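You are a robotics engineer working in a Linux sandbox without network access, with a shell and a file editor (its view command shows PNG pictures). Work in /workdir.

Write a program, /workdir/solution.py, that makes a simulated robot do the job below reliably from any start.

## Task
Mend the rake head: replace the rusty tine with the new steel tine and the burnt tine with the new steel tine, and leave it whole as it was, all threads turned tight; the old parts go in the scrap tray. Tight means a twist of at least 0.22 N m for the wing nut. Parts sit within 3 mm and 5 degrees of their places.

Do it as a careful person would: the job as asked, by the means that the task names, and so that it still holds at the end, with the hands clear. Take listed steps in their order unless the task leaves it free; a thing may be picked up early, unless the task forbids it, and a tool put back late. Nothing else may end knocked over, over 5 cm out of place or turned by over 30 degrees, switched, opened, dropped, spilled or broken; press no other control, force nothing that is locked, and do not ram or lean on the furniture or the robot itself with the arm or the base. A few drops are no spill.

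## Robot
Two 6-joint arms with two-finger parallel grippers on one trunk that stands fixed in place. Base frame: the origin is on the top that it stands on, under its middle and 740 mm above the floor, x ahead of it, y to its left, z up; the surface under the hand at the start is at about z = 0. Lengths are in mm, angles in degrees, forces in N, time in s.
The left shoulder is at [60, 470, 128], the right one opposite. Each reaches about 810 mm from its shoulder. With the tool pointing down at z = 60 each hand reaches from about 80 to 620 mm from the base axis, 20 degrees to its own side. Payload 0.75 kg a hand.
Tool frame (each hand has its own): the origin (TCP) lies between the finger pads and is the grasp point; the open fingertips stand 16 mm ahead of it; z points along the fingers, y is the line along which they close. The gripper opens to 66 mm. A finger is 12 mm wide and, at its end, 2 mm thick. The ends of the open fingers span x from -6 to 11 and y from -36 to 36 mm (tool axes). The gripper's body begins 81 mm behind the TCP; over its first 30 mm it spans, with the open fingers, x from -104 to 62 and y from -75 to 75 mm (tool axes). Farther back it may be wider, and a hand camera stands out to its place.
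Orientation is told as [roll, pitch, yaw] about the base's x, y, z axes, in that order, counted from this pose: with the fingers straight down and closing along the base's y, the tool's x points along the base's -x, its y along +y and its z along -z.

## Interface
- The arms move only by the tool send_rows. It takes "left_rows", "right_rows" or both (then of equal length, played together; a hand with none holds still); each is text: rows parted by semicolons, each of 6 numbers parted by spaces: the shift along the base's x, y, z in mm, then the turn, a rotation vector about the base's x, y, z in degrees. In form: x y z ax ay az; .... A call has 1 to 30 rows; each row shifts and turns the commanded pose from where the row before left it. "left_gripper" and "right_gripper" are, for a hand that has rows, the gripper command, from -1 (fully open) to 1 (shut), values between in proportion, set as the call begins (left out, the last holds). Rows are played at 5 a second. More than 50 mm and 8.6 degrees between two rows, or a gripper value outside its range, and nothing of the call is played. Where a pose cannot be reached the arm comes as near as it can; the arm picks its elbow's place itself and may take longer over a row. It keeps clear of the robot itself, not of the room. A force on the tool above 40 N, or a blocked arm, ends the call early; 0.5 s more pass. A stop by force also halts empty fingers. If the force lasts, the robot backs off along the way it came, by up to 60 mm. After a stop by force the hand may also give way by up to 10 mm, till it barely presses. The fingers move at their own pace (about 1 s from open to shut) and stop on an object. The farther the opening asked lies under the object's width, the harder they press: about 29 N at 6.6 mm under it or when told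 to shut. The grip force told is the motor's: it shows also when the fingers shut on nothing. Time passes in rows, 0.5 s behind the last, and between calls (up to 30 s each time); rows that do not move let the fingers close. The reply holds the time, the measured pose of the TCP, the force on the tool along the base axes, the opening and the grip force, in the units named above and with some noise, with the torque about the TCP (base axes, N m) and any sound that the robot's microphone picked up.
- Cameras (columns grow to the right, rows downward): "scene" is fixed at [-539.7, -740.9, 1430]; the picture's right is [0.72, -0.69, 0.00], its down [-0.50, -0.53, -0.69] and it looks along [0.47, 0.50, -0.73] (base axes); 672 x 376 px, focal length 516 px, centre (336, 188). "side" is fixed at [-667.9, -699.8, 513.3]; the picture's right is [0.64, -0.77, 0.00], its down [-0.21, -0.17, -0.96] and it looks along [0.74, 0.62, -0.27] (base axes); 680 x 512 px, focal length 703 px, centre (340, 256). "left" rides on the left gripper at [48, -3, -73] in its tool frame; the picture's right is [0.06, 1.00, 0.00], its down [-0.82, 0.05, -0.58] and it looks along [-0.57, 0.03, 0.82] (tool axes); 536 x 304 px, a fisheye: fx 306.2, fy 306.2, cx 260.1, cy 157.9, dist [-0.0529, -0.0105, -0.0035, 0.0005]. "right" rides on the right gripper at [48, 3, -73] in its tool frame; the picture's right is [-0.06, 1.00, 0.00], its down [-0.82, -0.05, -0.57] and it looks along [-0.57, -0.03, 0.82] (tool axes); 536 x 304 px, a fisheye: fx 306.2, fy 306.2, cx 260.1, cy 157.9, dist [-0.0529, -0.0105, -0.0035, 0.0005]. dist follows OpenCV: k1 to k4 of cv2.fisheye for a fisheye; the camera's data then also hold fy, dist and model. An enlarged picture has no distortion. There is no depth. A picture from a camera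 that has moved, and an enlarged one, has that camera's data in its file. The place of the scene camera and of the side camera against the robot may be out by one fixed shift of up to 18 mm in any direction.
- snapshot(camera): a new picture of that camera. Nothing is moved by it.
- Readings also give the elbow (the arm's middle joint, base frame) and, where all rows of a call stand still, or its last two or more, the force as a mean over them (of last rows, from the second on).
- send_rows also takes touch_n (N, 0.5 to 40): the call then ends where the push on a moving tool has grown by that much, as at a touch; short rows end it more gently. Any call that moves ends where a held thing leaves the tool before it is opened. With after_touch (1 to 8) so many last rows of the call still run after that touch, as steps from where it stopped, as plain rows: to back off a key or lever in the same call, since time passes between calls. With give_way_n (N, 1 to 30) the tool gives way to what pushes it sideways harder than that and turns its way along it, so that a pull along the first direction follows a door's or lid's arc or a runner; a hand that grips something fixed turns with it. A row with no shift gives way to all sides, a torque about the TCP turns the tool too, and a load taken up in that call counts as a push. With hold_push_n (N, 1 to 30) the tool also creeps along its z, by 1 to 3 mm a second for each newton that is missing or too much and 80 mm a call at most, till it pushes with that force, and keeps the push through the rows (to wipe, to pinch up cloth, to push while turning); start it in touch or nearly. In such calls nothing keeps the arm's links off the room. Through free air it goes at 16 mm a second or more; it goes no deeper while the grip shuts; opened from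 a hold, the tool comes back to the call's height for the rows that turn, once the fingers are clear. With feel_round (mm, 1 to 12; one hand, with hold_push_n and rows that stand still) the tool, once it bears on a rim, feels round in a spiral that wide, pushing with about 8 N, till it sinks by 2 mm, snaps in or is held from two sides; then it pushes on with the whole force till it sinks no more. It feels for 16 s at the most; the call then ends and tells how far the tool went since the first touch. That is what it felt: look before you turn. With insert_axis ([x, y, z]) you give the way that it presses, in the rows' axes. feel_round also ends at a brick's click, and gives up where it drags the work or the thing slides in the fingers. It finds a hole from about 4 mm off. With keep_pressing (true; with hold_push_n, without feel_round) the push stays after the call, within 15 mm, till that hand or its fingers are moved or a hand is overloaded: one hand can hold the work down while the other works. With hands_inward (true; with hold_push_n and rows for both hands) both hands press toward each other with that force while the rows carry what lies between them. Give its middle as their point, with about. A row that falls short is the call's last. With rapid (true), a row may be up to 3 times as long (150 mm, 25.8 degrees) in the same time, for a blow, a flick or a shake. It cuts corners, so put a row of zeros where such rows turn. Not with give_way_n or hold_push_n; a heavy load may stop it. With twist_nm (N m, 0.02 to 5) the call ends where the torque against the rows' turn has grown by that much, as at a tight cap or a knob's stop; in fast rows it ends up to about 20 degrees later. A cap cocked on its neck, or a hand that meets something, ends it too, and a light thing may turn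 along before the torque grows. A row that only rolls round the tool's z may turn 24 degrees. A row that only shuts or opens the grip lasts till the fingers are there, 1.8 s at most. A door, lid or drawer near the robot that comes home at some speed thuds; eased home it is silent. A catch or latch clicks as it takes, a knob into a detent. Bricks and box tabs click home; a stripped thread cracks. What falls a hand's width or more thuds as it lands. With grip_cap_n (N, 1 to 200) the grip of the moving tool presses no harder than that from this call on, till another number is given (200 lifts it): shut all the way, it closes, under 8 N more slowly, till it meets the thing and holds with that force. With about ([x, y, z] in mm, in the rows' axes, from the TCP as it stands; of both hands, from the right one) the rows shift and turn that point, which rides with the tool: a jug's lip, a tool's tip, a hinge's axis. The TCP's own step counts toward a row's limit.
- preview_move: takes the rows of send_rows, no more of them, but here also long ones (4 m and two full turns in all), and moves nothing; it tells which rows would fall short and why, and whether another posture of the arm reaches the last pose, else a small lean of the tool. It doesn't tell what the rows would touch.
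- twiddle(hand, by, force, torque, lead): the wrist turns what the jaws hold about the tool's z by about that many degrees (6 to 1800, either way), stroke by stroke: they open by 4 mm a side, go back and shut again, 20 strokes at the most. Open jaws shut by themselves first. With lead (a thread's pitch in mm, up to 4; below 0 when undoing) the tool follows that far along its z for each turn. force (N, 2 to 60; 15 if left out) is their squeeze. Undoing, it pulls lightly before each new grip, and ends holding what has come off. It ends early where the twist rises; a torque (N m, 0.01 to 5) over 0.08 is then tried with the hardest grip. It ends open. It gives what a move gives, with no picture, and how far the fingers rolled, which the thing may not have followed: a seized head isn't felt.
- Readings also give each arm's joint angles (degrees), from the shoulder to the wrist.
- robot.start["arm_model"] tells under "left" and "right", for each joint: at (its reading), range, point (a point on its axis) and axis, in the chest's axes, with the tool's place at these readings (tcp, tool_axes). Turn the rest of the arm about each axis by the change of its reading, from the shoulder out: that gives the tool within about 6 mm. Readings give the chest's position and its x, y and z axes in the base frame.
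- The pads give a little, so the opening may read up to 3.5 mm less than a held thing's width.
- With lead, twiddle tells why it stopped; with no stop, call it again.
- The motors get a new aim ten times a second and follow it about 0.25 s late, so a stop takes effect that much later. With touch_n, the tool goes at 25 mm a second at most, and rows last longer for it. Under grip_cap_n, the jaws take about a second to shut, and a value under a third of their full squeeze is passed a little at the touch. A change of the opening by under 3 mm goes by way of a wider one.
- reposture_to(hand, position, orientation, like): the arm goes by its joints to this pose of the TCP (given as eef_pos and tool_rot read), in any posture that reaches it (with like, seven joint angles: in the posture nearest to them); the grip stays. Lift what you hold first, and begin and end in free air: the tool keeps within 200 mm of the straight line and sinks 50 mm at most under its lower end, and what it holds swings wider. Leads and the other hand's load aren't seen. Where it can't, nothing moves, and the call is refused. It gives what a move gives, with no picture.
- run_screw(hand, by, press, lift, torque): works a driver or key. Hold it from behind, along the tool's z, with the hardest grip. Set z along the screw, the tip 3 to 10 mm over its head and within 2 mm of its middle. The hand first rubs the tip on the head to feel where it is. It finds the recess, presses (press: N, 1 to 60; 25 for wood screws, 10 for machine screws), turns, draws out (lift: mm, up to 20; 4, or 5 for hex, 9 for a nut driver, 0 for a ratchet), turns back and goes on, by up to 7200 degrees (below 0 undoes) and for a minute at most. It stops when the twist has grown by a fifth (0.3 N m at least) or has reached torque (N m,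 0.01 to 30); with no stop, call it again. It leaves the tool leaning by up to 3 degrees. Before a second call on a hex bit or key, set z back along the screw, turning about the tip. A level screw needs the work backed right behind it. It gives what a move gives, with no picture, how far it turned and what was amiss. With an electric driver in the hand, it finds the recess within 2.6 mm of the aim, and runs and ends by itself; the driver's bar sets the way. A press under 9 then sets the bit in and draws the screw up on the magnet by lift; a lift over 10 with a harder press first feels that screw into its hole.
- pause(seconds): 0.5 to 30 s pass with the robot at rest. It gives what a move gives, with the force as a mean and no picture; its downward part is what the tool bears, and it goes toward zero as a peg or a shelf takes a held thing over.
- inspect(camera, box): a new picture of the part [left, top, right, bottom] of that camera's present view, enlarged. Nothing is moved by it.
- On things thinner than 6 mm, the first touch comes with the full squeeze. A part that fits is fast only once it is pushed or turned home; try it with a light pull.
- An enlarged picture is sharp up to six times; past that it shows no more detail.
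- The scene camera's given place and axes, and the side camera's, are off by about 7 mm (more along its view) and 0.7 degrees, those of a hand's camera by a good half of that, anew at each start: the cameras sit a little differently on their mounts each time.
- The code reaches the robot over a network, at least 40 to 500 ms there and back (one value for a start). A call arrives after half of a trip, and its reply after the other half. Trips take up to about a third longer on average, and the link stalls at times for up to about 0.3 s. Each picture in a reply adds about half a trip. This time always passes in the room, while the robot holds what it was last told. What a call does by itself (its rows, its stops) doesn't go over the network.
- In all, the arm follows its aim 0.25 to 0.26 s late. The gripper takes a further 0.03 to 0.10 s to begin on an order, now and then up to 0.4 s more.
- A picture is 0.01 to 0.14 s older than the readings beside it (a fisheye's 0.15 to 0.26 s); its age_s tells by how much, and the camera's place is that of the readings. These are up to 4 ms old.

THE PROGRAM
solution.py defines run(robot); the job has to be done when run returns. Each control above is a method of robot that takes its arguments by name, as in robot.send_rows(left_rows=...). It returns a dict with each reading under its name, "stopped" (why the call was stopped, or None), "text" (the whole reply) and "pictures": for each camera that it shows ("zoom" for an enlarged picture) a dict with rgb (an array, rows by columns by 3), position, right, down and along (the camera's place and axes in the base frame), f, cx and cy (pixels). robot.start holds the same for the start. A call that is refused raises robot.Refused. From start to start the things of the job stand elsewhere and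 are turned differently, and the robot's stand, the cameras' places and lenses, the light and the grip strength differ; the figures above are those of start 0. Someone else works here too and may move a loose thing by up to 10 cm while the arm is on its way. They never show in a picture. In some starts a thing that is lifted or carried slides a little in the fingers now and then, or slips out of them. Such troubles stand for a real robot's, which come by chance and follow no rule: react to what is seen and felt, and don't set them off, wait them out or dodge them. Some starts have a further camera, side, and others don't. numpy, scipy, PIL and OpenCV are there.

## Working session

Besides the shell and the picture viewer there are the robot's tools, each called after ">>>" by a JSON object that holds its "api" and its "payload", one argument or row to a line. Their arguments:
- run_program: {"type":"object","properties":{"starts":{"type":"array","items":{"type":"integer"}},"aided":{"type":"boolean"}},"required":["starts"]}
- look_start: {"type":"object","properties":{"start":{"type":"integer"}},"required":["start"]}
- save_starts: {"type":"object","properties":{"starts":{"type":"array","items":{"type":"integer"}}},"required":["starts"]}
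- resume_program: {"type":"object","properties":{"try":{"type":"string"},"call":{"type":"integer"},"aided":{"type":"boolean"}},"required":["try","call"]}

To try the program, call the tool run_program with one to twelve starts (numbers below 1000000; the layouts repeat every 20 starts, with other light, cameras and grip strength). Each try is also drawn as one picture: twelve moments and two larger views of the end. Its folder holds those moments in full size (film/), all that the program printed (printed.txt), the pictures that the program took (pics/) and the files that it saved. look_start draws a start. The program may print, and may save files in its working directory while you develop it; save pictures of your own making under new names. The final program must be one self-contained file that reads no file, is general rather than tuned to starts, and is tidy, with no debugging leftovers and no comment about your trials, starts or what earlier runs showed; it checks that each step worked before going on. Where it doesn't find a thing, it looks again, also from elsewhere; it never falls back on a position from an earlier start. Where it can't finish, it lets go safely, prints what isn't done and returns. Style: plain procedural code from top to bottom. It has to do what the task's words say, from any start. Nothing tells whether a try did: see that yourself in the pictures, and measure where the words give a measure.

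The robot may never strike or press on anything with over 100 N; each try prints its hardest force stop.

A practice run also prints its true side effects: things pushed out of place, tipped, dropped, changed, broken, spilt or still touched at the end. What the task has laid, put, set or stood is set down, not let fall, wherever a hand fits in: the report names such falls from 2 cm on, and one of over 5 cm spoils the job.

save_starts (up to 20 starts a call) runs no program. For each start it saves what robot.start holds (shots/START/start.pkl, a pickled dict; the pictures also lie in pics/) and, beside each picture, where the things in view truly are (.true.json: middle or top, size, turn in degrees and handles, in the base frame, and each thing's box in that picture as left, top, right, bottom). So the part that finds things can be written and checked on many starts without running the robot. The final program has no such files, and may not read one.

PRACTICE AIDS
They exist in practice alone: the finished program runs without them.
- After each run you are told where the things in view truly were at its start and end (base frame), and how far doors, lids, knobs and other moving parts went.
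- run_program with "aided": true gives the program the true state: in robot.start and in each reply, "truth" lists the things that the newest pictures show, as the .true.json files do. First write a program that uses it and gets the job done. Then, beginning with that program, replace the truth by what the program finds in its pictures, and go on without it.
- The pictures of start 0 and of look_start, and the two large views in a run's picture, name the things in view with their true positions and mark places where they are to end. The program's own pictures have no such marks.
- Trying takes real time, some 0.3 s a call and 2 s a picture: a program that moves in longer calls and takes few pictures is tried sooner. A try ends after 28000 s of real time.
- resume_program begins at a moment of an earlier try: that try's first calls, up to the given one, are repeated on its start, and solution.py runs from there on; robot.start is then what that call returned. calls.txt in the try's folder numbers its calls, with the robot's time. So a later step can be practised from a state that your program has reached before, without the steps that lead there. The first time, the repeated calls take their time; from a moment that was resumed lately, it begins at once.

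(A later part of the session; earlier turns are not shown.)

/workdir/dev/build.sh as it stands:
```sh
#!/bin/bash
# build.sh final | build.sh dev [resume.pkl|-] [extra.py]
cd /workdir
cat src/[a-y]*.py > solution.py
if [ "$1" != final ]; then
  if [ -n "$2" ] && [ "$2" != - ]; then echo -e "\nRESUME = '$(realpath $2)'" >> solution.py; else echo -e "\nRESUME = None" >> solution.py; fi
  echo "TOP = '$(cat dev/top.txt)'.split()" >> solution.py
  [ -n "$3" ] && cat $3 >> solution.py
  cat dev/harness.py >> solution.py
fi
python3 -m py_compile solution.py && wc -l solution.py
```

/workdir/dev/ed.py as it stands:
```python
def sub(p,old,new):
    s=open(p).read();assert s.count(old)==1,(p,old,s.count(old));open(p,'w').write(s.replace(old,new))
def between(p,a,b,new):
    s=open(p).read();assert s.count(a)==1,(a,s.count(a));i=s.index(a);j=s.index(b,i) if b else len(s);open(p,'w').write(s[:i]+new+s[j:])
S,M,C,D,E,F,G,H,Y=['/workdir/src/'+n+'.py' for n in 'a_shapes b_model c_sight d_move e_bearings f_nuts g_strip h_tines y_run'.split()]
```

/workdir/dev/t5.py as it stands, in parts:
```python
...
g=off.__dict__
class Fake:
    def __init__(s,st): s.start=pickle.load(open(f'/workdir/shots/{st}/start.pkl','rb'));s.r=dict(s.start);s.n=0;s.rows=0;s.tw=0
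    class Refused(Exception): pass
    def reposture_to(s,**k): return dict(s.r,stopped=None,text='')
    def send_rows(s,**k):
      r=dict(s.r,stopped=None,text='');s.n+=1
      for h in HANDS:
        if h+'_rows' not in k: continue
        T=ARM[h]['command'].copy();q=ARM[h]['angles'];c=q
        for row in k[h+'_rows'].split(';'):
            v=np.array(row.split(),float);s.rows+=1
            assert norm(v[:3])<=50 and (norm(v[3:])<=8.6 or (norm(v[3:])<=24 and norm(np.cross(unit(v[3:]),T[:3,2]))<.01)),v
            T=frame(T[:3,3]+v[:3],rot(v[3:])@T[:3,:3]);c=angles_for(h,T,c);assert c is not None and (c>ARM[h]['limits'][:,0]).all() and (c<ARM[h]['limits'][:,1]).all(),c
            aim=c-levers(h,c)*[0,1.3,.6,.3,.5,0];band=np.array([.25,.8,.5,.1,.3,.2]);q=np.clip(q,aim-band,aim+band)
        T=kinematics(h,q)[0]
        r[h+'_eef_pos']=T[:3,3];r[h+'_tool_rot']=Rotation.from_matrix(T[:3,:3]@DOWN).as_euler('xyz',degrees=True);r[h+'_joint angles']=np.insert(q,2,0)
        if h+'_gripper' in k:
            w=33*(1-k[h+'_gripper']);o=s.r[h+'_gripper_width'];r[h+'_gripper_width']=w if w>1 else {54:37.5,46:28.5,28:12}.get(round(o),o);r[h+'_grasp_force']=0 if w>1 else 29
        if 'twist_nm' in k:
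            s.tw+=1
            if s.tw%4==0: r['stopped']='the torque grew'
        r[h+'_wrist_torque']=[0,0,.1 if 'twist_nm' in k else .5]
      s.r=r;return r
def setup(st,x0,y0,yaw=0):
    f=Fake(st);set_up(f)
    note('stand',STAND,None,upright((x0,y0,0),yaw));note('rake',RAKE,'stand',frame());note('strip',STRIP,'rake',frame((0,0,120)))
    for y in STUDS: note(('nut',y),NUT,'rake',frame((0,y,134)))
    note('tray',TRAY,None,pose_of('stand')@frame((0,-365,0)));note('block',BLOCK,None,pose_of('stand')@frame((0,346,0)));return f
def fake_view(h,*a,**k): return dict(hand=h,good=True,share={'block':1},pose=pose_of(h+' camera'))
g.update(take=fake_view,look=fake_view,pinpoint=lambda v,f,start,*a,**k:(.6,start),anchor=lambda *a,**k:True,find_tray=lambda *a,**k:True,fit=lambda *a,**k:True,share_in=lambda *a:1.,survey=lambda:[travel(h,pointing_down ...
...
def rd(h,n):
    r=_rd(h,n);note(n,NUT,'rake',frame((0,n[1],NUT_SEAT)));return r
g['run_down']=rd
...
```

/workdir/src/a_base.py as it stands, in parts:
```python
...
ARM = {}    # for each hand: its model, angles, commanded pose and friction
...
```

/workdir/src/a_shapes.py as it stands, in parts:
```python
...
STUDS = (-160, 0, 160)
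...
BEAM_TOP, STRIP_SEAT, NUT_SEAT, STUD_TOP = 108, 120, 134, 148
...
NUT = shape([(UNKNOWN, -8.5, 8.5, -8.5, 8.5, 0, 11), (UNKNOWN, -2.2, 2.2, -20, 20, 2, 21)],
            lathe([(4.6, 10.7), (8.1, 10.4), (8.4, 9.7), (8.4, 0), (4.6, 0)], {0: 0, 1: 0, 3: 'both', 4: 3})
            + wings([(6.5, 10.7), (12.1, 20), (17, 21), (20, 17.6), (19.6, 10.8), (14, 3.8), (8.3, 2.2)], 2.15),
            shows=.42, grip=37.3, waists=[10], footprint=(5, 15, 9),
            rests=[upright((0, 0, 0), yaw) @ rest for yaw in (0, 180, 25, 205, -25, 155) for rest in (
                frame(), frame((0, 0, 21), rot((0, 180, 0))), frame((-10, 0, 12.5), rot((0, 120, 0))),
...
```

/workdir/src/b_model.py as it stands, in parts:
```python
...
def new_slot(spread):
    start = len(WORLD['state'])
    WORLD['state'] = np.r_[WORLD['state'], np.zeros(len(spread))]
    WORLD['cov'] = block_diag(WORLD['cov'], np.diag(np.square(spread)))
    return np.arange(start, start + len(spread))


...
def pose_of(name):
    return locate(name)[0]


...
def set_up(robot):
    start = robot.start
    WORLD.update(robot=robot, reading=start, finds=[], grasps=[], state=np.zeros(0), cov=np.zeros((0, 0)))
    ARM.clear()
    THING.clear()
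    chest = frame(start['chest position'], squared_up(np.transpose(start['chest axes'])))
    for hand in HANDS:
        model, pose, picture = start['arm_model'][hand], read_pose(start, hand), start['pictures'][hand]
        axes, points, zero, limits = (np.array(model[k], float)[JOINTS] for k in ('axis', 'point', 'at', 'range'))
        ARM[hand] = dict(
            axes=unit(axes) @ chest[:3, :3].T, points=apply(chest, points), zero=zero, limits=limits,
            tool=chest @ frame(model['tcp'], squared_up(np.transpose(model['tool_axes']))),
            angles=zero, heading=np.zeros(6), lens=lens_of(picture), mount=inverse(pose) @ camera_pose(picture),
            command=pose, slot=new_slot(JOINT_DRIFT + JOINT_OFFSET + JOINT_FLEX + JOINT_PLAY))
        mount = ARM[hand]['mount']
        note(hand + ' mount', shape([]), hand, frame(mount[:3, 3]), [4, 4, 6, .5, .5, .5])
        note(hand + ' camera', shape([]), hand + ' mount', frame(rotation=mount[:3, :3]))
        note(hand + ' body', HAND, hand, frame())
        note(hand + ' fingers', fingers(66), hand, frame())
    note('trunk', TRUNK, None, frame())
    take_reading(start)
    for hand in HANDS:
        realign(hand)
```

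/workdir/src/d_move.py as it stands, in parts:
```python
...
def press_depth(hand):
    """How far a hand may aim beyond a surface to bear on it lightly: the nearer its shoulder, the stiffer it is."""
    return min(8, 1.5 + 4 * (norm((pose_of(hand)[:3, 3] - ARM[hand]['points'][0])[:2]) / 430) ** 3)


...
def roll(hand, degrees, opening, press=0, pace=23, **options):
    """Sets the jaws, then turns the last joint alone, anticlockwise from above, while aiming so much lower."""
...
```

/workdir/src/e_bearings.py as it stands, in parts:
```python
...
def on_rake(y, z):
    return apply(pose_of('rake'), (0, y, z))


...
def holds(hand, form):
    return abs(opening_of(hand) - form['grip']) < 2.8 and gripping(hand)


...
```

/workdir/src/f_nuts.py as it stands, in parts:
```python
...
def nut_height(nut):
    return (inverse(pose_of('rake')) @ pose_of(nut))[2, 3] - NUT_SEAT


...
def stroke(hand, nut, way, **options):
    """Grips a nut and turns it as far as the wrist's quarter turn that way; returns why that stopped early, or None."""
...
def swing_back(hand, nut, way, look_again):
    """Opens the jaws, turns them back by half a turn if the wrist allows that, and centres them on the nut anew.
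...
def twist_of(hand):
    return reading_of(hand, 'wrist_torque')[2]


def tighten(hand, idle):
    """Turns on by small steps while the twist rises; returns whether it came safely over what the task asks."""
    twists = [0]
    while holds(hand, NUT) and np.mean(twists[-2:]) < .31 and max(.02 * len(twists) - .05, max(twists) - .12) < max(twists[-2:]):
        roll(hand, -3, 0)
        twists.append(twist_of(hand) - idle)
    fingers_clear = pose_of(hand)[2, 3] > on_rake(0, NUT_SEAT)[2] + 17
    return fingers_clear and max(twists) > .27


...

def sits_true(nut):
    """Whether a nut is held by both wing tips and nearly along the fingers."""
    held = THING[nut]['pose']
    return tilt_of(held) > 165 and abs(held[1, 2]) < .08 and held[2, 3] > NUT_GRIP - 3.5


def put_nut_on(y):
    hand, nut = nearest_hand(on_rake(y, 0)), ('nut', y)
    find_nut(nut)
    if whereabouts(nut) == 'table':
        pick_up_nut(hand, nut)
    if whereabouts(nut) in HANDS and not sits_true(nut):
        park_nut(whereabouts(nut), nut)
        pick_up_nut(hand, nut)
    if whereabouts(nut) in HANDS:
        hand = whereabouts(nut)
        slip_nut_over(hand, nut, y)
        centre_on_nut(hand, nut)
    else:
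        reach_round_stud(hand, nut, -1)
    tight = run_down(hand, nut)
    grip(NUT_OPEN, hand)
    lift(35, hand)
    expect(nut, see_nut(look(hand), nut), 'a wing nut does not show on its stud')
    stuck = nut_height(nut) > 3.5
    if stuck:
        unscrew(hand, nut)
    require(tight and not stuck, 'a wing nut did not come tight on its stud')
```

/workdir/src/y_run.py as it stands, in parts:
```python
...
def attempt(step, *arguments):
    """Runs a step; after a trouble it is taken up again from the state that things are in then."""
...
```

```bash
cd /workdir; for r in 223 227 231 244; do echo == $r; grep colours runs/026_start$r/trace.txt; awk '/ tighten /{p=1} p{print} /tight (True|False)/{p=0}' runs/026_start$r/trace.txt | awk '/roll/{for(i=1;i<=NF;i++) if($i ~ /^Tz/) printf "%s ", $i} /tight (True|False)/{print $0} / tighten /{printf "idle %s: ", $4}'; grep -E "spot.* NONE" runs/026_start$r/trace.txt | cut -c1-150; done; echo; awk '$1>=440 && $1<=580' runs/026_start227/trace.txt | grep -vE "fit view|  move " | cut -c1-165 | head -150
```

```text
== 223
 284  colours -180:180/-0.06 -140:178/-0.07 -100:57/-0.02 -60:184/-0.06 -20:124/0.90 20:192/-0.03 60:193/-0.03 100:185/-0.02 140:204/-0.03 180:191/-0.02
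idle 0.12: Tz0.35 Tz0.41 Tz0.43 Tz0.48  558     tight True
idle 0.11: Tz0.27 Tz0.32 Tz0.32 Tz0.32 Tz0.30 Tz0.35 Tz0.36 Tz0.38 Tz0.44 Tz0.39  666     tight True
idle 0.12: Tz0.26 Tz0.32 Tz0.29 Tz0.33 Tz0.34 Tz0.34 Tz0.36 Tz0.38 Tz0.36 Tz0.35 Tz0.36 Tz0.38 Tz0.36 Tz0.36  771     tight False
idle 0.12: Tz0.39 Tz0.39 Tz0.39 Tz0.41 Tz0.41 Tz0.36 Tz0.38 Tz0.43 Tz0.39 Tz0.42 Tz0.39 Tz0.45 Tz0.48  791     tight True
== 227
 293  colours -180:178/-0.05 -140:180/-0.05 -100:60/-0.09 -60:187/-0.07 -20:103/0.94 20:171/-0.08 60:179/-0.07 100:166/-0.09 140:166/-0.09 180:173/-0.08
idle 0.10: Tz0.23 Tz0.30 Tz0.30 Tz0.33 Tz0.35 Tz0.36 Tz0.34 Tz0.44 Tz0.41  644     tight True
idle 0.12: Tz0.25 Tz0.32 Tz0.37 Tz0.38 Tz0.31 Tz0.38 Tz0.41 Tz0.44 Tz0.44  735     tight True
idle 0.11: Tz0.24 Tz0.33 Tz0.34 Tz0.32 Tz0.35 Tz0.35 Tz0.35 Tz0.37 Tz0.41 Tz0.34 Tz0.37 Tz0.39 Tz0.34 Tz0.35  830     tight True
== 231
 265  colours -180:172/-0.03 -140:152/-0.04 -100:41/0.00 -60:166/-0.03 -20:95/1.04 20:179/-0.01 60:164/-0.02 100:165/-0.01 140:159/-0.01 180:151/-0.01
idle 0.15: Tz0.37 Tz0.35 Tz0.42 Tz0.40 Tz0.48 Tz0.47  537     tight True
idle 0.11: Tz0.33 Tz0.34 Tz0.40 Tz0.43 Tz0.48  629     tight True
idle 0.14: Tz0.27 Tz0.31 Tz0.32 Tz0.31 Tz0.34 Tz0.32 Tz0.37 Tz0.40 Tz0.42 Tz0.42 Tz0.42 Tz0.41 Tz0.47 Tz0.45  723     tight True
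== 244
 283  colours -180:180/-0.07 -140:164/-0.10 -100:43/-0.07 -60:180/-0.07 -20:90/1.09 20:216/-0.00 60:210/0.00 100:197/0.00 140:204/0.00 180:183/0.01
idle 0.12: Tz0.32 Tz0.38 Tz0.33 Tz0.41 Tz0.48  592     tight True
idle 0.12: Tz0.33 Tz0.35 Tz0.31 Tz0.36 Tz0.34 Tz0.42 Tz0.47  720     tight True
idle 0.10: Tz0.28 Tz0.27 Tz0.25 Tz0.27 Tz0.30 Tz0.26 Tz0.30 Tz0.32 Tz0.29 Tz0.31 Tz0.32 Tz0.35 Tz0.36 Tz0.31 Tz0.35  837     tight False
idle 0.10: Tz0.35 Tz0.31 Tz0.35 Tz0.35 Tz0.34 Tz0.37 Tz0.37 Tz0.38 Tz0.35 Tz0.38 Tz0.44  857     tight True
 483   spot view483 STRIP_HOLE NONE 0.41 of 1 <312.6 160.5 134.0 y-179.7 t1.0> shift [-0.57  1.74  0.  ] [0. 0. 0.]
 729    spot view729 NUT NONE 0.03 of 6 <117.2 232.9 -0.2 y-92.8 t1.4> shift [-0.   -1.84 -0.08] [-0.19  1.55 -2.58]

 440     = off [-1.49  1.06 -1.85  0.42  0.46 -0.04] F[0.9 0.8 1.2] Tz0.28 w29.6
 440     = off [-1.03  0.99 -0.52  0.33  0.11  0.02] F[2.1 4.5 4.2] Tz0.10 w29.6
 440     felt True
 440   feel_down l<309.2 308.8 151.4 y-90.1 t0.0> r<308.3 -13.0 152.9 y89.9 t0.0> [left,right]
 441     = off [ 0.26  0.12  0.85  0.24  0.18 -0.15] F[ 3.9 -0.8  0.4] Tz0.12 w29.6
 441     = off [ 0.69  0.04  0.63  0.09 -0.05 -0.05] F[3.1 5.3 3.4] Tz0.06 w29.6
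 441     felt True
 441   feel_down l<309.4 309.0 140.9 y-90.0 t0.0> r<309.0 -13.0 142.4 y90.0 t0.0> [left,right]
 442     = off [-0.11 -0.37  0.09 -0.25  0.06  0.04] F[ 5.  -3.   1.4] Tz0.00 w29.6
 442     = off [ 0.12 -0.42 -0.8  -0.02 -0.15 -0.09] F[4.2 6.1 3. ] Tz-0.09 w29.6
 443     = off [ 0.18  0.09 -0.68  0.16 -0.13 -0.04] F[0.4 1.3 2.4] Tz-0.06 w29.6
 443     = off [-0.07 -0.11  4.02 -0.02 -0.25  0.02] F[ 3.7  6.  11.2] Tz-0.08 w29.6
 444     = off [ 0.04  0.3   1.1   0.06 -0.23 -0.01] F[0.7 0.8 3.6] Tz-0.03 w29.6
 444     = off [-0.06 -0.1   3.7   0.17 -0.34  0.02] F[ 0.2  0.9 10. ] Tz-0.04 w29.6
 444     felt True
 445    = off [ 0.08 -0.04  2.2  -0.09 -0.1   0.02] F[ 1.   1.1 10.7] Tz-0.04 w29.6
 445    = off [-0.08 -0.04  9.31  0.78 -0.2   0.03] F[ 1.1  2.9 17.7] Tz-0.04 w29.6
 446   spot view446 STRIP_HOLE FOUND 0.49 of 1 <309.7 310.0 133.9 y180.0 t0.3> shift [-0.24 -0.91  0.  ] [0. 0. 0.]
 447   spot view447 STRIP_HOLE FOUND 0.55 of 1 <309.3 -8.3 133.9 y-0.1 t0.7> shift [-0.37  3.42 -0.  ] [0. 0. 0.]
 449  grip 46 <309.3 308.6 137.7 y-90.2 t0.6> F[-2.8  2.1 -0.3] Tz0.06 w45.6
 449  grip 46 <309.5 -11.9 139.7 y90.1 t1.8> F[ 1.9  4.9 -0.2] Tz-0.06 w45.6
 450   = off [-1.22  0.22 -1.61  0.17  0.53 -0.1 ] F[-0.2 -1.5 -3.8] Tz0.11 w45.6
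 450   = off [-0.37 -0.96  2.69  0.16 -0.02 -0.01] F[ -7.3 -10.9  -5.2] Tz-0.02 w45.6
 451  share_in view451 1 1.00
 451  spot view451 STUD FOUND 0.77 of 1 <310.4 308.5 148.0 y0.1 t0.0> shift [0.78 1.37 0.  ] [0. 0. 0.]
 452  share_in view452 1 1.00
 452  spot view452 STUD FOUND 0.65 of 1 <309.3 -13.3 148.0 y-0.0 t0.0> shift [ 0.06 -0.42  0.  ] [0. 0. 0.]
 452 ==== step 12 put_nut_on -160 clock 986 real 1673
 452  pick_up_nut right [nut,-160]
 454    grip 54 <309.7 -12.4 182.9 y90.1 t1.7> F[ 8.3 14.6  3.2] Tz-0.07 w53.7
 454    grip 54 <307.9 306.7 182.1 y-90.5 t0.5> F[-1.3  1.  -0.1] Tz-0.08 w53.7
 454   choice 54 right <105.2 -144.8 20.8 y90.1 t0.0>
 454   travel left <260.0 340.0 290.0 y-0.0 t0.0>
 455    = off [-1.33 -0.47  0.63  0.34  0.53 -0.47] F[ 0.4  0.9 -5.1] Tz-0.07 w53.7
 455   travel right <105.2 -144.8 65.8 y90.1 t0.0> right_gripper=-0.64
 456    = off [-0.73  0.33  3.52  0.23 -0.32  0.05] F[0.2 1.5 3.5] Tz-0.05 w53.7
 457    spot view457 NUT FOUND 0.58 of 1 <109.6 -146.1 0.2 y89.5 t1.0> shift [-1.44 -4.53  0.35] [ 0.35 -0.44 -0.64]
 457   settle r<109.8 -146.3 49.2 y89.5 t0.0> tolerance=1.50
 458    = off [-0.29  0.09 -1.05 -0.06 -0.1   0.38] F[-0.9  0.7  2.4] Tz0.00 w53.7
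 459    = off [ 1.18 -0.58 -0.96  0.25  0.01 -0.15] F[-0.2  0.1  3. ] Tz0.09 w53.7
 460    spot view460 NUT FOUND 0.59 of 1 <109.7 -147.1 -1.2 y89.0 t0.5> shift [-0.94 -0.04 -1.37] [-0.2   0.69 -0.53]
 460   settle r<109.8 -147.2 20.1 y89.0 t0.0> tolerance=0.70
 462    = off [-0.61 -0.25  0.04  0.07  0.71 -0.  ] F[ 0.1 -0.7  1.2] Tz-0.02 w53.7
 464   grip 0 <108.9 -148.2 20.5 y89.2 t0.9> F[-0.5  2.7 -0.8] Tz-0.07 w38.1
 465    = off [ 0.91 -1.94  0.28  0.18  0.12 -0.24] F[-0.5  0.  -5.1] Tz0.00 w38.1
 466    spot view466 NUT FOUND 0.54 of 1 <111.6 -148.9 44.7 y89.0 t0.7> shift [ 3.07 -0.16  0.73] [-0.63  0.23 -0.07]
 466     held [-3.1  -0.06 20.26] [0.19 0.11 0.07] pitch 0.1
 466  slip_nut_over right [nut,-160] -160
 466   travel right <309.2 -13.0 192.9 y150.0 t0.0>
 467    = off [ 2.77 -2.12  1.89 -0.06  0.   -0.23] F[ -8.6 -13.7  -5.8] Tz-0.08 w37.7
 468    spot view468 NUT FOUND 0.60 of 1 <310.1 -13.8 176.0 y149.4 t0.7> shift [-0.06 -0.06  1.85] [-0.27  0.52 -0.14]
 468     held [-3.03 -0.11 18.41] [0.46 0.63 0.21] pitch 0.6
 468   settle r<300.4 -8.1 176.4 y149.6 t0.8> [-3.03 -0.11 18.41] 2
 469    = off [ 1.19  0.06 -0.87  0.21 -0.1  -0.01] F[4.6 6.9 0.8] Tz0.08 w37.7
 470    spot view470 NUT FOUND 0.60 of 1 <299.3 -6.2 157.2 y149.5 t0.2> shift [ 0.25  0.07 -0.19] [ 0.37 -0.17  0.  ]
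 470     held [-3.28 -0.04 18.6 ] [0.09 0.46 0.21] pitch 0.5
 470   spot view470 STUD FOUND 0.65 of 1 <308.5 -12.9 148.0 y-0.1 t0.0> shift [-0.2   0.14 -0.  ] [0. 0. 0.]
 470   settle r<311.6 -14.7 175.6 y149.6 t0.5> [-3.28 -0.04 18.6 ] 1.50
 471    = off [ 0.51  0.23 -0.62  0.19  0.14  0.08] F[ 8.7 14.1  2.7] Tz-0.09 w37.7
 471   settle r<311.6 -14.7 171.1 y149.6 t0.5> [-3.28 -0.04 18.6 ] 0.50
 473    = off [ 0.39  0.   -1.35 -0.34  0.44 -0.08] F[-0.4 -1.  -4.6] Tz-0.05 w37.7
 473   feel_down r<312.0 -14.7 161.6 y149.6 t0.9> [right]
 474     = off [ 0.63  0.98  6.33  0.74 -0.39 -0.06] F[ 7.4 12.1  6. ] Tz-0.05 w37.7
 475     = off [ 1.9   0.02  8.09  0.97 -0.59  0.04] F[2.6 1.5 9.6] Tz0.06 w37.7
 476     = off [ 1.02 -0.35  2.06 -0.09 -0.15  0.05] F[6.8 9.9 1.7] Tz0.05 w36.7
 476     felt True
 477    spot view477 NUT FOUND 0.65 of 1 <308.0 -12.4 142.8 y149.2 t20.4> shift [3.4  0.93 3.34] [  2.53 -20.2   -0.72]
 477     held [-6.71  0.88 15.29] [ -2.4  -19.75   0.93] pitch -19.8
 478   roll -30 <311.8 -17.2 158.5 y119.9 t0.9> F[ 6.4 10.1  5.1] Tz0.13 w36.7
 479    spot view479 NUT FOUND 0.66 of 1 <308.3 -11.8 142.7 y120.1 t20.7> shift [ 0.1   0.29 -0.08] [ 1.22 -0.17  0.21]
 479     held [-6.84  1.16 15.32] [ -3.57 -19.94   0.51] pitch -20.0
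 480   roll 30 <313.3 -15.4 158.6 y148.9 t0.5> F[ 0.3  0.7 -3.7] Tz-0.11 w36.7
 481    spot view481 NUT FOUND 0.66 of 1 <308.0 -12.8 143.9 y148.9 t20.8> shift [-0.09 -0.19  0.33] [-0.41 -0.17  0.14]
 481     held [-6.64  0.96 15.05] [ -3.14 -20.11   0.45] pitch -20.1
 482   roll 0 <312.9 -15.7 159.7 y148.9 t0.6> F[ 1.   0.7 -3. ] Tz-0.08 w36.7
 482  PRINT trouble: a wing nut does not go onto its stud
 482     in attempt:2263 > put_nut_on:1741 > slip_nut_over:1691 > require:1035
 482  regain_footing
 484   grip 66.00 <258.7 339.6 294.3 y-0.3 t0.2> F[-0.6  0.5 -0.6] Tz0.04 w65.6
 484   rise_clear left
 484   realign left
 486    = off [-0.71 -0.95  0.84  0.16  0.04  0.18] F[ -7.5 -13.9  -5. ] Tz-0.05 w36.7
 486   rise_clear right
 486   realign right
 487  park_nut right [nut,-160]
 487   travel right <106.0 -146.1 56.9 y90.0 t20.1>
 488    = off [-0.37  1.69 -0.72  0.42  0.33  0.33] F[0.5 1.4 2.5] Tz0.02 w36.7
 489    spot view489 NUT FOUND 0.49 of 7 <105.2 -144.9 39.9 y89.4 t3.6> shift [3.6  0.1  0.22] [  0.59 -14.12   1.01]
 489     held [-6.64  0.99 15.3 ] [ -3.47 -19.26   0.19] pitch -19.3
 489   settle r<106.0 -146.2 31.1 y90.0 t19.3> tolerance=2
 490    = off [-0.59 -0.56 -1.4  -0.36  0.03  0.01] F[0.7 1.7 3.1] Tz0.07 w36.7
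 491    = off [-0.3  -0.22  0.33 -0.25 -0.02 -0.05] F[0.3 2.  6.1] Tz0.08 w36.7
 493   grip 54 <106.2 -145.3 16.4 y90.0 t19.1> F[-0.9 -1.5  0.3] Tz-0.02 w53.7
 494    = off [-0.11 -2.25 -0.96 -0.33 -0.15 -0.3 ] F[ 0.3 -0.5 -4.5] Tz-0.08 w53.7
 495    spot view495 NUT FOUND 0.58 of 1 <105.1 -145.9 0.1 y89.0 t1.5> shift [-1.84  0.17  0.08] [ 1.43 -0.49 -0.27]
 495  pick_up_nut right [nut,-160]
 497    grip 54 <106.0 -148.5 56.0 y89.9 t19.7> F[ 0.9  5.9 -0.3] Tz-0.05 w53.7
 497    grip 54 <258.8 339.8 294.6 y-0.2 t0.3> F[ 1.2 -1.1  1.2] Tz0.02 w53.7
 497   choice 54 right <105.5 -146.0 21.1 y89.0 t0.0>
 497   travel right <105.5 -146.0 66.1 y89.0 t0.0> right_gripper=-0.64
 498    = off [-0.53 -0.49 -0.42  0.06  0.12 -0.09] F[ 0.1  8.7 -0.6] Tz-0.06 w53.7
 499    spot view499 NUT FOUND 0.59 of 1 <105.7 -145.1 -0.2 y88.6 t0.7> shift [ 0.87 -0.63 -0.29] [-0.96 -0.01 -0.4 ]
 499   settle r<105.9 -145.2 48.8 y88.6 t0.0> tolerance=1.50
 500    = off [ 0.35 -0.77  0.13 -0.09  0.01  0.32] F[-0.2  0.1  2.7] Tz0.05 w53.7
 501    = off [ 0.86  0.62  0.31  0.05 -0.19 -0.16] F[-0.3  0.6  3.2] Tz0.05 w53.7
 502    spot view502 NUT FOUND 0.60 of 1 <105.5 -144.9 -0.5 y88.7 t0.3> shift [ 0.17  0.22 -0.3 ] [-0.24  0.62  0.11]
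 502   settle r<105.6 -144.8 20.5 y88.7 t0.0> tolerance=0.70
 503    = off [-0.48 -0.1  -0.2   0.12  0.22  0.19] F[0.4 0.8 2.4] Tz0.00 w53.7
 505   grip 0 <104.9 -144.6 20.3 y89.3 t0.3> F[ 0.5  2.4 -0.2] Tz0.03 w38.1
 506    = off [-1.06 -1.64 -0.91 -0.34  0.28 -0.16] F[ 0.3 -0.6 -4.3] Tz0.00 w38.1
 507    spot view507 NUT FOUND 0.54 of 1 <103.7 -145.7 43.0 y88.7 t0.6> shift [ 0.95 -0.23  0.29] [-0.59 -0.74 -0.7 ]
 507     held [-0.92 -0.17 20.71] [ 0.35 -0.61  0.7 ] pitch -0.6
 507  slip_nut_over right [nut,-160] -160
 507   travel right <309.1 -12.5 193.0 y150.0 t0.0>
 508    = off [ 0.85 -1.95  3.39  0.29 -0.4  -0.4 ] F[ -7.3 -14.9  -5.9] Tz-0.04 w38.1
 509    spot view509 NUT FOUND 0.61 of 1 <310.7 -14.1 175.8 y148.7 t0.7> shift [-0.04  0.02  0.31] [ 0.13  0.11 -0.18]
 509     held [-0.87 -0.15 20.4 ] [ 0.22 -0.51  0.88] pitch -0.5
 509   settle r<298.3 -6.3 178.4 y149.6 t0.6> [-0.87 -0.15 20.4 ] 2
 513    = off [-0.3  -0.6  -1.73 -0.13  0.7  -0.11] F[ 1.6  4.4 -1.3] Tz-0.09 w38.1
 514    spot view514 NUT FOUND 0.60 of 1 <297.7 -6.5 155.9 y148.7 t0.6> shift [-0.08 -0.03  0.06] [-0.1   0.11  0.01]
 514     held [-0.79 -0.17 20.34] [ 0.32 -0.4   0.87] pitch -0.4
 514   spot view514 STUD FOUND 0.61 of 1 <308.9 -12.3 148.0 y-0.1 t0.0> shift [-0.08  0.22  0.  ] [0. 0. 0.]
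 514   settle r<309.5 -12.8 177.3 y149.6 t0.5> [-0.79 -0.17 20.34] 1.50
 517    = off [ 0.08 -1.29  1.88 -0.1  -0.31 -0.09] F[-0.3 -0.2 -2.5] Tz0.05 w38.1
 517   settle r<309.5 -12.8 172.8 y149.6 t0.5> [-0.79 -0.17 20.34] 0.50
 523    = off [ 0.19  0.2  -2.07 -0.53  0.28  0.05] F[ -8.1 -13.4  -4.5] Tz-0.06 w38.1
 523   feel_down r<309.7 -12.6 163.3 y149.6 t1.0> [right]
 524     = off [ 1.07  1.28  7.02  0.91 -0.47  0.05] F[ 6.2 11.9  6.5] Tz-0.03 w38.1
 525     = off [ 1.57  0.94  8.58  1.32 -0.79  0.08] F[ 2.7  5.8 13.6] Tz-0.01 w38.1
 526     = off [ 1.59  0.35  9.98  0.96 -0.5  -0.03] F[5.3 8.6 6.7] Tz0.05 w38.1
 527     = off [ 1.95  0.61  9.41  0.92 -0.57  0.16] F[ 7.7 10.7  7.6] Tz0.06 w38.1
 528     = off [ 2.8   0.86  9.32  1.33 -0.79  0.14] F[ 8.5 12.4  8.4] Tz0.11 w38.1
 529     = off [ 2.85  0.34  9.62  1.17 -0.53 -0.01] F[ 7.7 11.7  7.9] Tz0.07 w38.1
 530     = off [ 3.74  0.73  9.4   1.3  -0.9  -0.26] F[ 7.5 12.6  7.6] Tz0.03 w38.1
 532     = off [ 2.92  0.71  9.74  1.1  -0.5  -0.33] F[ 7.1 11.4  8. ] Tz0.10 w38.1
 534     = off [ 3.19  0.6   9.27  1.2  -0.65 -0.07] F[ 8.3 12.7  7.3] Tz0.08 w38.1
 534     felt False
 535    spot view535 NUT FOUND 0.64 of 1 <313.1 -10.7 147.7 y148.8 t4.2> shift [1.13 0.27 0.22] [ 0.62 -4.11  0.1 ]
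 535     held [-1.92  0.08 20.11] [-0.27 -4.52  0.76] pitch -4.5
 536   roll -30 <313.8 -13.8 168.0 y120.1 t0.9> F[4.2 7.1 4.4] Tz0.09 w38.1
 537    spot view537 NUT FOUND 0.62 of 1 <314.1 -12.1 147.9 y118.9 t4.0> shift [-0.18 -0.06  0.17] [-0.28  0.44 -0.2 ]
 537     held [-1.73  0.02 19.95] [-0.01 -4.08  0.96] pitch -4.1
 538   roll 30 <311.9 -13.2 168.0 y148.7 t0.7> F[2.1 4.2 2.4] Tz-0.06 w38.1
 539    spot view539 NUT FOUND 0.63 of 1 <311.2 -12.2 147.5 y148.6 t3.7> shift [ 0.18  0.03 -0.44] [ 0.46 -0.14  0.52]
 539     held [-1.94  0.05 20.37] [-0.45 -4.22  0.43] pitch -4.2
 540   roll 0 <311.5 -13.3 167.6 y149.2 t0.7> F[2.2 4.6 3.3] Tz-0.07 w38.1
 540  PRINT trouble: a wing nut does not go onto its stud
 540     in attempt:2263 > put_nut_on:1741 > slip_nut_over:1691 > require:1035
 540  regain_footing
 542   grip 66.00 <258.4 340.3 294.7 y-0.1 t0.5> F[ 2.7 -2.9  3.1] Tz0.06 w65.6
```

```bash
cd /workdir; awk '$1>=722 && $1<=760' runs/026_start244/trace.txt | grep -E "====|PRINT|spot|streaks|examined|choice|pick_up|travel" | cut -c1-165 | head -50
```

```text
 724  spot view724 NUT FOUND 0.59 of 1 <312.7 -0.5 133.6 y8.0 t0.0> shift [0.61 1.   0.17] [  0.    0.  -18.8]
 724 ==== step 15 put_nut_on 160 clock 1677 real 2837
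 724  pick_up_nut left [nut,160]
 726   choice 54 left <119.1 232.9 20.9 y-90.3 t0.0>
 726   travel right <260.0 -340.0 290.0 y-0.0 t0.0>
 727   travel left <119.1 232.9 65.9 y-90.3 t0.0> left_gripper=-0.64
 729    spot view729 NUT NONE 0.03 of 6 <117.2 232.9 -0.2 y-92.8 t1.4> shift [-0.   -1.84 -0.08] [-0.19  1.55 -2.58]
 729  PRINT trouble: a wing nut is not where it was
 729     in attempt:2263 > put_nut_on:1735 > pick_up_nut:1651 > reach_round_nut:1532 > expect:1345 > require:1035
 738   travel left <60.0 240.0 220.0 y-0.0 t0.0>
 740   streaks view740 0.60<158.0 290.0 0.0 y72.0 t0.0> 0.44<298.0 272.0 0.0 y126.0 t0.0>
 740    examined [119.06 232.87  -0.  ] None
 740  travel left <60.0 240.0 290.0 y-0.0 t0.0>
 742  streaks view742 0.64<156.0 294.0 0.0 y108.0 t0.0> 0.34<306.0 274.0 0.0 y126.0 t0.0>
 742   travel left <100.0 300.0 220.0 y-0.2 t0.0>
 744   streaks view744 0.64<158.0 292.0 0.0 y90.0 t0.0>
 745   spot view745 NUT FOUND 0.60 of 30 <160.5 291.7 0.3 y-89.2 t0.1> shift [0.29 2.54 0.27] [ 0.05 -0.13  0.83]
 745    examined [156. 294.   0.] <160.5 291.7 0.3 y-89.2 t0.1>
 745  pick_up_nut left [nut,160]
 747   choice 54 left <160.5 291.7 21.3 y-89.2 t0.0>
 747   travel left <160.5 291.7 66.3 y-89.2 t0.0> left_gripper=-0.64
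 749    spot view749 NUT FOUND 0.63 of 1 <160.0 291.9 0.3 y-89.3 t0.7> shift [-0.24 -0.53 -0.  ] [-0.28 -0.56 -0.09]
 752    spot view752 NUT FOUND 0.65 of 1 <160.2 291.8 -0.2 y-89.1 t0.4> shift [ 0.14  0.17 -0.48] [0.6  0.79 0.18]
 758    spot view758 NUT FOUND 0.65 of 1 <156.9 292.2 45.6 y-88.3 t1.1> shift [2.99 0.27 1.31] [ 1.17 -1.25 -0.02]
 758   travel left <312.7 158.5 192.7 y45.0 t0.0>
 760    spot view760 NUT FOUND 0.53 of 1 <315.6 160.2 174.2 y45.7 t1.5> shift [-0.63 -0.11  3.49] [-0.96  2.69  0.63]
```

```bash
cd /workdir; for r in 026_start227 026_start223 026_start244; do echo == $r; sed -n '/==== step .* put_nut_on 160/,/==== step .* empty/p' runs/$r/trace.txt | grep -E "roll|STOP|tight|nut height|spot" | tail -n $([ $r = 026_start227 ] && echo 32 || echo 42) | cut -c1-125; done
```

```text
== 026_start227
 796   roll 180 <308.4 311.0 158.6 y54.3 t1.2> F[-0.7  0.2 -1.3] Tz-0.07 w54.1
 798    roll -179.79 <309.4 309.9 157.9 y-123.4 t0.9> F[ 0.4 -2.7  0.6] Tz0.14 w38.4
 798     nut height 1.60
 799   roll 180 <308.3 311.0 158.0 y55.0 t1.3> F[ 2.  -1.9  0.5] Tz-0.12 w54.4
 801    roll -179.75 <309.1 310.0 157.1 y-123.2 t1.1> F[ 1.2 -2.5  0.7] Tz0.14 w38.1
 801     nut height 0.98
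 802   roll 180 <308.8 312.3 157.2 y55.4 t1.4> F[ 3.  -1.5  0.4] Tz-0.07 w54.1
 803   spot view803 NUT FOUND 0.56 of 1 <309.2 310.2 135.2 y57.7 t0.0> shift [-0.06 -0.03  0.16] [-0.    0.   -0.29]
 811    roll -183.26 <309.1 309.7 155.4 y-125.2 t0.6> F[ 4.  -2.6 -0.3] Tz0.15 w38.1
 811     nut height 0.46
 812   roll 180 <308.3 311.9 155.2 y53.5 t0.6> F[ 1.4 -0.5 -0.3] Tz-0.11 w54.1
 813   spot view813 NUT FOUND 0.60 of 1 <309.1 310.2 134.7 y-125.5 t0.0> shift [0.12 0.   0.3 ] [0.   0.   0.04]
 816     STOP stopped in row 15 (left hand): the torque grew by the amount asked; the commanded pose is now the measured one
 816    roll -180.07 <309.2 309.9 154.8 y-49.2 t0.8> F[2.3 0.7 0.4] Tz-0.27 w38.1
 816     nut height 0.15
 816    tighten left 0.11
 817     roll -3 <309.3 309.8 154.8 y-50.9 t0.8> F[ 0.6 -1.2  0.4] Tz0.24 w38.1
 818     roll -3 <309.3 309.8 154.8 y-53.3 t0.8> F[ 2.3 -1.   1.7] Tz0.33 w38.1
 819     roll -3 <309.1 309.9 154.4 y-56.6 t0.8> F[ 2.1 -1.7  1.1] Tz0.34 w38.1
 820     roll -3 <309.0 309.8 154.4 y-59.3 t0.8> F[ 2.2 -1.2  1.6] Tz0.32 w38.1
 821     roll -3 <309.1 309.8 154.4 y-62.7 t0.8> F[ 2.  -2.1  1.3] Tz0.35 w38.1
 822     roll -3 <309.1 309.9 154.4 y-65.5 t0.8> F[-1.9 -0.5  1.6] Tz0.35 w38.1
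 823     roll -3 <309.1 309.9 154.4 y-68.3 t0.9> F[ 1.9 -1.6  1.6] Tz0.35 w38.1
 824     roll -3 <309.1 309.8 154.4 y-71.5 t0.8> F[-0.7 -0.1  0.2] Tz0.37 w38.1
 825     roll -3 <309.1 309.9 154.4 y-74.5 t0.8> F[ 1.6 -1.4  2. ] Tz0.41 w38.1
 826     roll -3 <309.1 309.8 154.4 y-77.3 t0.8> F[ 1.7 -1.4  1.5] Tz0.34 w38.1
 827     roll -3 <309.1 309.8 154.4 y-80.7 t0.9> F[ 1.1 -1.4  0.3] Tz0.37 w38.1
 828     roll -3 <309.1 309.8 154.3 y-83.4 t0.8> F[ 0.3 -1.   0.3] Tz0.39 w38.1
 829     roll -3 <309.1 309.9 154.3 y-86.8 t0.9> F[ 0.7 -1.1  0.8] Tz0.34 w38.1
 830     roll -3 <309.0 309.7 154.3 y-89.5 t0.9> F[ 0.7 -1.8  1.2] Tz0.35 w38.1
 830     tight True
 834  spot view834 NUT FOUND 0.62 of 5 <309.0 310.2 134.2 y-89.2 t0.0> shift [ 0.11 -0.02 -0.26] [-0.   0.  20.6]
== 026_start223
 753   roll 180 <309.1 261.6 155.3 y50.2 t0.5> F[ 1.1 -1.2 -1.5] Tz-0.10 w54.2
 754   spot view754 NUT FOUND 0.57 of 1 <309.6 263.1 134.8 y-128.1 t0.0> shift [0.14 0.17 0.48] [ 0.   -0.   -1.23]
 757     STOP stopped in row 17 (left hand): the torque grew by the amount asked; the commanded pose is now the measured one
 757    roll -180.80 <309.3 262.2 155.2 y-67.5 t0.6> F[ 0.1 -1.   0. ] Tz-0.28 w38.2
 757     nut height 0.41
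 757    tighten left 0.12
 758     roll -3 <309.3 262.2 155.1 y-68.9 t0.7> F[-0.9  0.4  0.4] Tz0.26 w38.2
 759     roll -3 <309.3 262.2 155.1 y-72.1 t0.7> F[-1.4 -1.1 -0.3] Tz0.32 w38.2
 760     roll -3 <309.3 262.2 155.1 y-75.1 t0.7> F[-0.7 -0.2 -0.1] Tz0.29 w38.2
 761     roll -3 <309.3 262.2 155.1 y-78.1 t0.7> F[-0.3  0.2  0.1] Tz0.33 w38.2
 762     roll -3 <309.2 262.2 155.1 y-81.0 t0.8> F[-1.  -1.1  0.5] Tz0.34 w38.2
 763     roll -3 <309.2 262.2 155.1 y-84.2 t0.7> F[-1.6 -0.6 -0.9] Tz0.34 w38.2
 764     roll -3 <309.2 262.2 155.1 y-87.1 t0.7> F[-2.2 -0.2 -0.8] Tz0.36 w38.2
 765     roll -3 <309.2 262.1 155.1 y-90.1 t0.8> F[-1.8  0.3  0.3] Tz0.38 w38.2
 766     roll -3 <309.2 262.1 155.1 y-93.0 t0.7> F[-1.3 -0.5 -0.9] Tz0.36 w38.2
 767     roll -3 <309.2 262.1 155.1 y-96.0 t0.8> F[-1.5 -0.3 -1. ] Tz0.35 w38.2
 768     roll -3 <309.2 262.1 155.1 y-99.2 t0.8> F[-0.7  0.3  0.2] Tz0.36 w38.2
 769     roll -3 <309.2 262.2 155.1 y-102.2 t0.8> F[-0.8 -1.7  0. ] Tz0.38 w38.2
 770     roll -3 <309.1 262.2 155.0 y-105.1 t0.8> F[-3.   1.8  0.5] Tz0.36 w38.2
 771     roll -3 <309.1 262.2 155.0 y-108.2 t0.9> F[-3.   2.2 -0.4] Tz0.36 w38.2
 771     tight False
 772   roll 180 <311.2 261.6 154.8 y70.6 t1.0> F[ 4.5 -3.3  1.5] Tz-0.07 w54.2
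 773   spot view773 NUT FOUND 0.58 of 5 <309.6 263.2 134.0 y-108.4 t0.0> shift [ 0.11  0.1  -0.39] [ 0.    0.   18.84]
 778     STOP stopped in row 4 (left hand): the torque grew by the amount asked; the commanded pose is now the measured one
 778    roll -201.48 <309.6 262.7 154.5 y66.2 t0.8> F[ 1.3 -0.2  0.6] Tz-0.23 w38.2
 778     nut height 0.50
 778    tighten left 0.12
 779     roll -3 <309.6 262.7 154.5 y65.0 t0.7> F[-1.5 -0.9 -0.6] Tz0.39 w38.2
 780     roll -3 <309.4 262.7 154.5 y62.0 t0.6> F[-0.6 -1.3  0.5] Tz0.39 w38.2
 781     roll -3 <309.4 262.8 154.5 y59.0 t0.7> F[-3.2  1.1 -0.3] Tz0.39 w38.2
 782     roll -3 <309.4 262.8 154.4 y56.0 t0.6> F[-2.8  1.5  0.5] Tz0.41 w38.2
 783     roll -3 <309.4 262.8 154.4 y53.1 t0.7> F[ 0.2 -1.3  0.9] Tz0.41 w38.2
 784     roll -3 <309.5 262.8 154.5 y50.2 t0.6> F[-0.1 -1.8  1.4] Tz0.36 w38.2
 785     roll -3 <309.5 262.8 154.5 y47.2 t0.6> F[-0.2 -0.9  2.2] Tz0.38 w38.2
 786     roll -3 <309.5 262.8 154.4 y44.1 t0.7> F[ 0.  -1.4  0.8] Tz0.43 w38.2
 787     roll -3 <309.5 262.7 154.3 y41.2 t0.6> F[ 0.  -1.2  2.4] Tz0.39 w38.2
 788     roll -3 <309.5 262.7 154.3 y37.9 t0.6> F[ 0.3 -1.3  1.3] Tz0.42 w38.2
 789     roll -3 <309.5 262.7 154.3 y35.1 t0.7> F[ 1.5 -1.6  2.5] Tz0.39 w38.2
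 790     roll -3 <309.5 262.7 154.3 y32.2 t0.7> F[ 0.1 -1.8  1.3] Tz0.45 w38.2
 791     roll -3 <309.6 262.7 154.3 y29.0 t0.6> F[ 0.8 -1.3  1.6] Tz0.48 w38.2
 791     tight True
 795  spot view795 NUT FOUND 0.55 of 5 <309.8 262.5 134.8 y28.7 t0.0> shift [-0.28 -0.1  -0.15] [-0.    0.   22.93]
== 026_start244
 819    roll -180.74 <313.4 160.7 155.7 y-140.0 t0.9> F[ 2.4 -2.9 -0.7] Tz0.07 w38.1
 819     nut height 1.08
 820   roll 180 <311.9 160.5 156.0 y38.4 t1.2> F[ 0.7 -2.3  0.2] Tz-0.08 w54.3
 822     STOP stopped in row 16 (left hand): the torque grew by the amount asked; the commanded pose is now the measured one
 822    roll -179.63 <312.5 160.9 155.4 y-66.9 t1.1> F[-1.4  2.1  0.1] Tz-0.23 w38.1
 822     nut height 0.72
 822    tighten left 0.10
 823     roll -3 <312.5 161.0 155.3 y-68.6 t1.1> F[-1.7  0.9 -0.1] Tz0.28 w38.1
 824     roll -3 <312.6 160.9 155.3 y-71.8 t1.1> F[-1.  -1.  -0.5] Tz0.27 w38.1
 825     roll -3 <312.6 160.9 155.3 y-74.6 t1.1> F[-1.2  0.5  0.9] Tz0.25 w38.1
 826     roll -3 <312.6 160.9 155.3 y-77.8 t1.1> F[-0.7 -0.3 -0.9] Tz0.27 w38.1
 827     roll -3 <312.6 160.9 155.3 y-80.4 t1.1> F[-1.3  0.4 -0.5] Tz0.30 w38.1
 828     roll -3 <312.6 160.9 155.2 y-83.5 t1.1> F[-0.2  0.5 -0.5] Tz0.26 w38.1
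 829     roll -3 <312.7 161.0 155.3 y-86.6 t1.1> F[-0.9 -0.8 -0.1] Tz0.30 w38.1
 830     roll -3 <312.7 161.0 155.2 y-89.7 t1.1> F[-0.5 -0.5  0.6] Tz0.32 w38.1
 831     roll -3 <312.7 161.0 155.2 y-92.4 t1.1> F[-0.9  0.5 -0.5] Tz0.29 w38.1
 832     roll -3 <312.8 161.0 155.1 y-95.4 t1.1> F[-0.6 -0.8  1.6] Tz0.31 w38.1
 833     roll -3 <312.8 160.9 155.2 y-98.5 t1.1> F[-0.8 -0.7  1.7] Tz0.32 w38.1
 834     roll -3 <312.8 160.9 155.3 y-101.4 t1.1> F[-1.6  1.   0.3] Tz0.35 w38.1
 835     roll -3 <312.8 160.9 155.2 y-104.3 t1.1> F[-2.5  0.8  0.3] Tz0.36 w38.1
 836     roll -3 <312.9 160.9 155.3 y-107.4 t1.1> F[-0.8  0.4 -0.1] Tz0.31 w38.1
 837     roll -3 <312.9 160.9 155.1 y-110.4 t1.1> F[-0.4 -0.6  1.1] Tz0.35 w38.1
 837     tight False
 838   roll 180 <311.6 160.5 155.3 y68.0 t1.5> F[-0.5 -0.7  0.2] Tz-0.10 w54.0
 839   spot view839 NUT FOUND 0.55 of 5 <312.9 160.7 134.5 y-109.1 t0.0> shift [-0.16 -0.64 -0.31] [-0.   -0.   17.18]
 846     STOP stopped in row 4 (left hand): the torque grew by the amount asked; the commanded pose is now the measured one
 846    roll -211.18 <313.2 160.0 155.7 y66.6 t1.0> F[-0.5  1.9 -0.4] Tz-0.25 w38.1
 846     nut height 0.95
 846    tighten left 0.10
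 847     roll -3 <313.2 160.0 155.6 y65.4 t1.0> F[-1.3 -0.2 -0.6] Tz0.35 w38.1
 848     roll -3 <313.2 160.0 155.7 y62.3 t1.0> F[-1.  -0.7 -0.4] Tz0.31 w38.1
 849     roll -3 <313.2 160.0 155.6 y59.3 t1.0> F[-0.1 -0.2  0. ] Tz0.35 w38.1
 850     roll -3 <313.2 160.0 155.7 y56.3 t1.0> F[-1.7  0.6  0.1] Tz0.35 w38.1
 851     roll -3 <313.2 160.0 155.7 y53.6 t1.0> F[-1.2 -0.3  1.2] Tz0.34 w38.1
 852     roll -3 <313.3 160.0 155.6 y50.5 t1.0> F[ 0.1 -0.2  0.9] Tz0.37 w38.1
 853     roll -3 <313.4 160.0 155.6 y47.5 t1.0> F[-0.5 -0.2  0.3] Tz0.37 w38.1
 854     roll -3 <313.3 160.0 155.6 y44.3 t1.0> F[-0.6 -1.2 -1. ] Tz0.38 w38.1
 855     roll -3 <313.4 160.0 155.6 y41.9 t1.1> F[-2.3  2.4 -0.1] Tz0.35 w38.1
 856     roll -3 <313.3 160.0 155.6 y38.4 t1.0> F[ 1.7 -3.3  1. ] Tz0.38 w38.1
 857     roll -3 <313.3 160.0 155.5 y35.5 t1.0> F[-0.2 -0.4 -0.1] Tz0.44 w38.1
 857     tight True
 861  spot view861 NUT FOUND 0.60 of 1 <313.4 160.2 135.1 y-143.7 t0.0> shift [ 0.19 -0.33 -0.29] [  0.     0.   -30.58]
```

```bash
cd /workdir/dev; python3 - <<'EOF'
from ed import *
between(F,"def tighten(","def sits_true(",'''def tighten(hand):
    """Turns on by small steps while the twist rises; returns whether it came safely over what the task asks."""
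    twists = [0, 0]
    reached = lambda: max(np.mean(twists[-3:]), twists[-1] - .06)
    while holds(hand, NUT) and reached() < .31 and max(.02 * len(twists) - .07, max(twists) - .12) < max(twists[-2:]):
        roll(hand, -3, 0)
        twists.append(twist_of(hand) - np.median(ARM[hand]['idle twists']))
    fingers_clear = pose_of(hand)[2, 3] > on_rake(0, NUT_SEAT)[2] + 17
    return fingers_clear and reached() > .29


def run_down(hand, nut):
    """Turns a nut down its stud and tightens it; returns whether it came tight."""
    near = False
    for count in range(1, 26):
        near = near or nut_height(nut) < 1.7
        care = dict(pace=8, twist_nm=.13) if near else dict(twist_nm=.3)
        stopped = stroke(hand, nut, -1, press=(press_depth(hand) + 2) * (nut_height(nut) > 6.5), **care)
        if stopped and tighten(hand):
            return True
        if stopped or not holds(hand, NUT):
            near = True
        elif not near:
            ARM[hand]['idle twists'].append(twist_of(hand))
        swing_back(hand, nut, -1, count % 3 == 1 or near)
    return False


''')
sub(F,"ARM[hand]['idle twists']))","ARM[hand]['idle_twists']))")
sub(F,"ARM[hand]['idle twists'].append","ARM[hand]['idle_twists'].append")
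sub(M,"            command=pose, slot=new_slot(","            command=pose, idle_twists=[.12], slot=new_slot(")
sub(F,'''def put_nut_on(y):
''','''def put_nut_on(y):
    """Gets a nut tight on its stud, from wherever it is."""
''')
sub(Y,'''    for y in STUDS:
        attempt(put_nut_on, y)
''','''    for y in STUDS + STUDS[1::-1]:  # the last nut may ease the others, so these are tried once more
        attempt(put_nut_on, y)
''')
EOF
sed -i 's/s.tw%4==0/s.tw%4==0 or TIGHT/; s/^class Fake:/TIGHT=False\nclass Fake:/; s/^    r=_rd(h,n);note/    global TIGHT;TIGHT=nut_height(n)<.1\n    r=_rd(h,n);note/' t5.py
(OMP_NUM_THREADS=1 python3 t5.py 0 2 > /tmp/a.txt 2>&1 &) ; OMP_NUM_THREADS=1 python3 t5.py 4 6 > /tmp/b.txt 2>&1; sleep 3; cat /tmp/a.txt /tmp/b.txt; head -5 ../runs/026_start227/calls.txt; grep -h "spot.*NUT" ../runs/02[56]_*/trace.txt | awk '$8>130 && $8<140 {print}' | wc -l; grep -A4 "tight True" ../runs/02[56]_*/trace.txt | grep -c .
```

```text
310 100
The rake head is mended.
ok 403 2703 29 [[105.0, -145.0], [105.0, 155.0], [120.0, 245.0]]
310 0
The rake head is mended.
ok 416 2778 31 [[120.0, -235.0], [105.0, 155.0], [120.0, 245.0]]
310 150
The rake head is mended.
ok 402 2729 29 [[105.0, -145.0], [105.0, 155.0], [120.0, 245.0]]
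260 0
The rake head is mended.
ok 417 2783 29 [[60.0, -160.0], [60.0, 170.0], [75.0, 245.0]]
1 0.8 s reposture_to
2 1.7 s reposture_to
3 3.7 s send_rows
4 5.4 s send_rows
5 5.6 s snapshot
0
143
```

```bash
cd /workdir; rm -rf src_bak27; cp -r src src_bak27; dev/build.sh dev
```

```text
2450 solution.py
```

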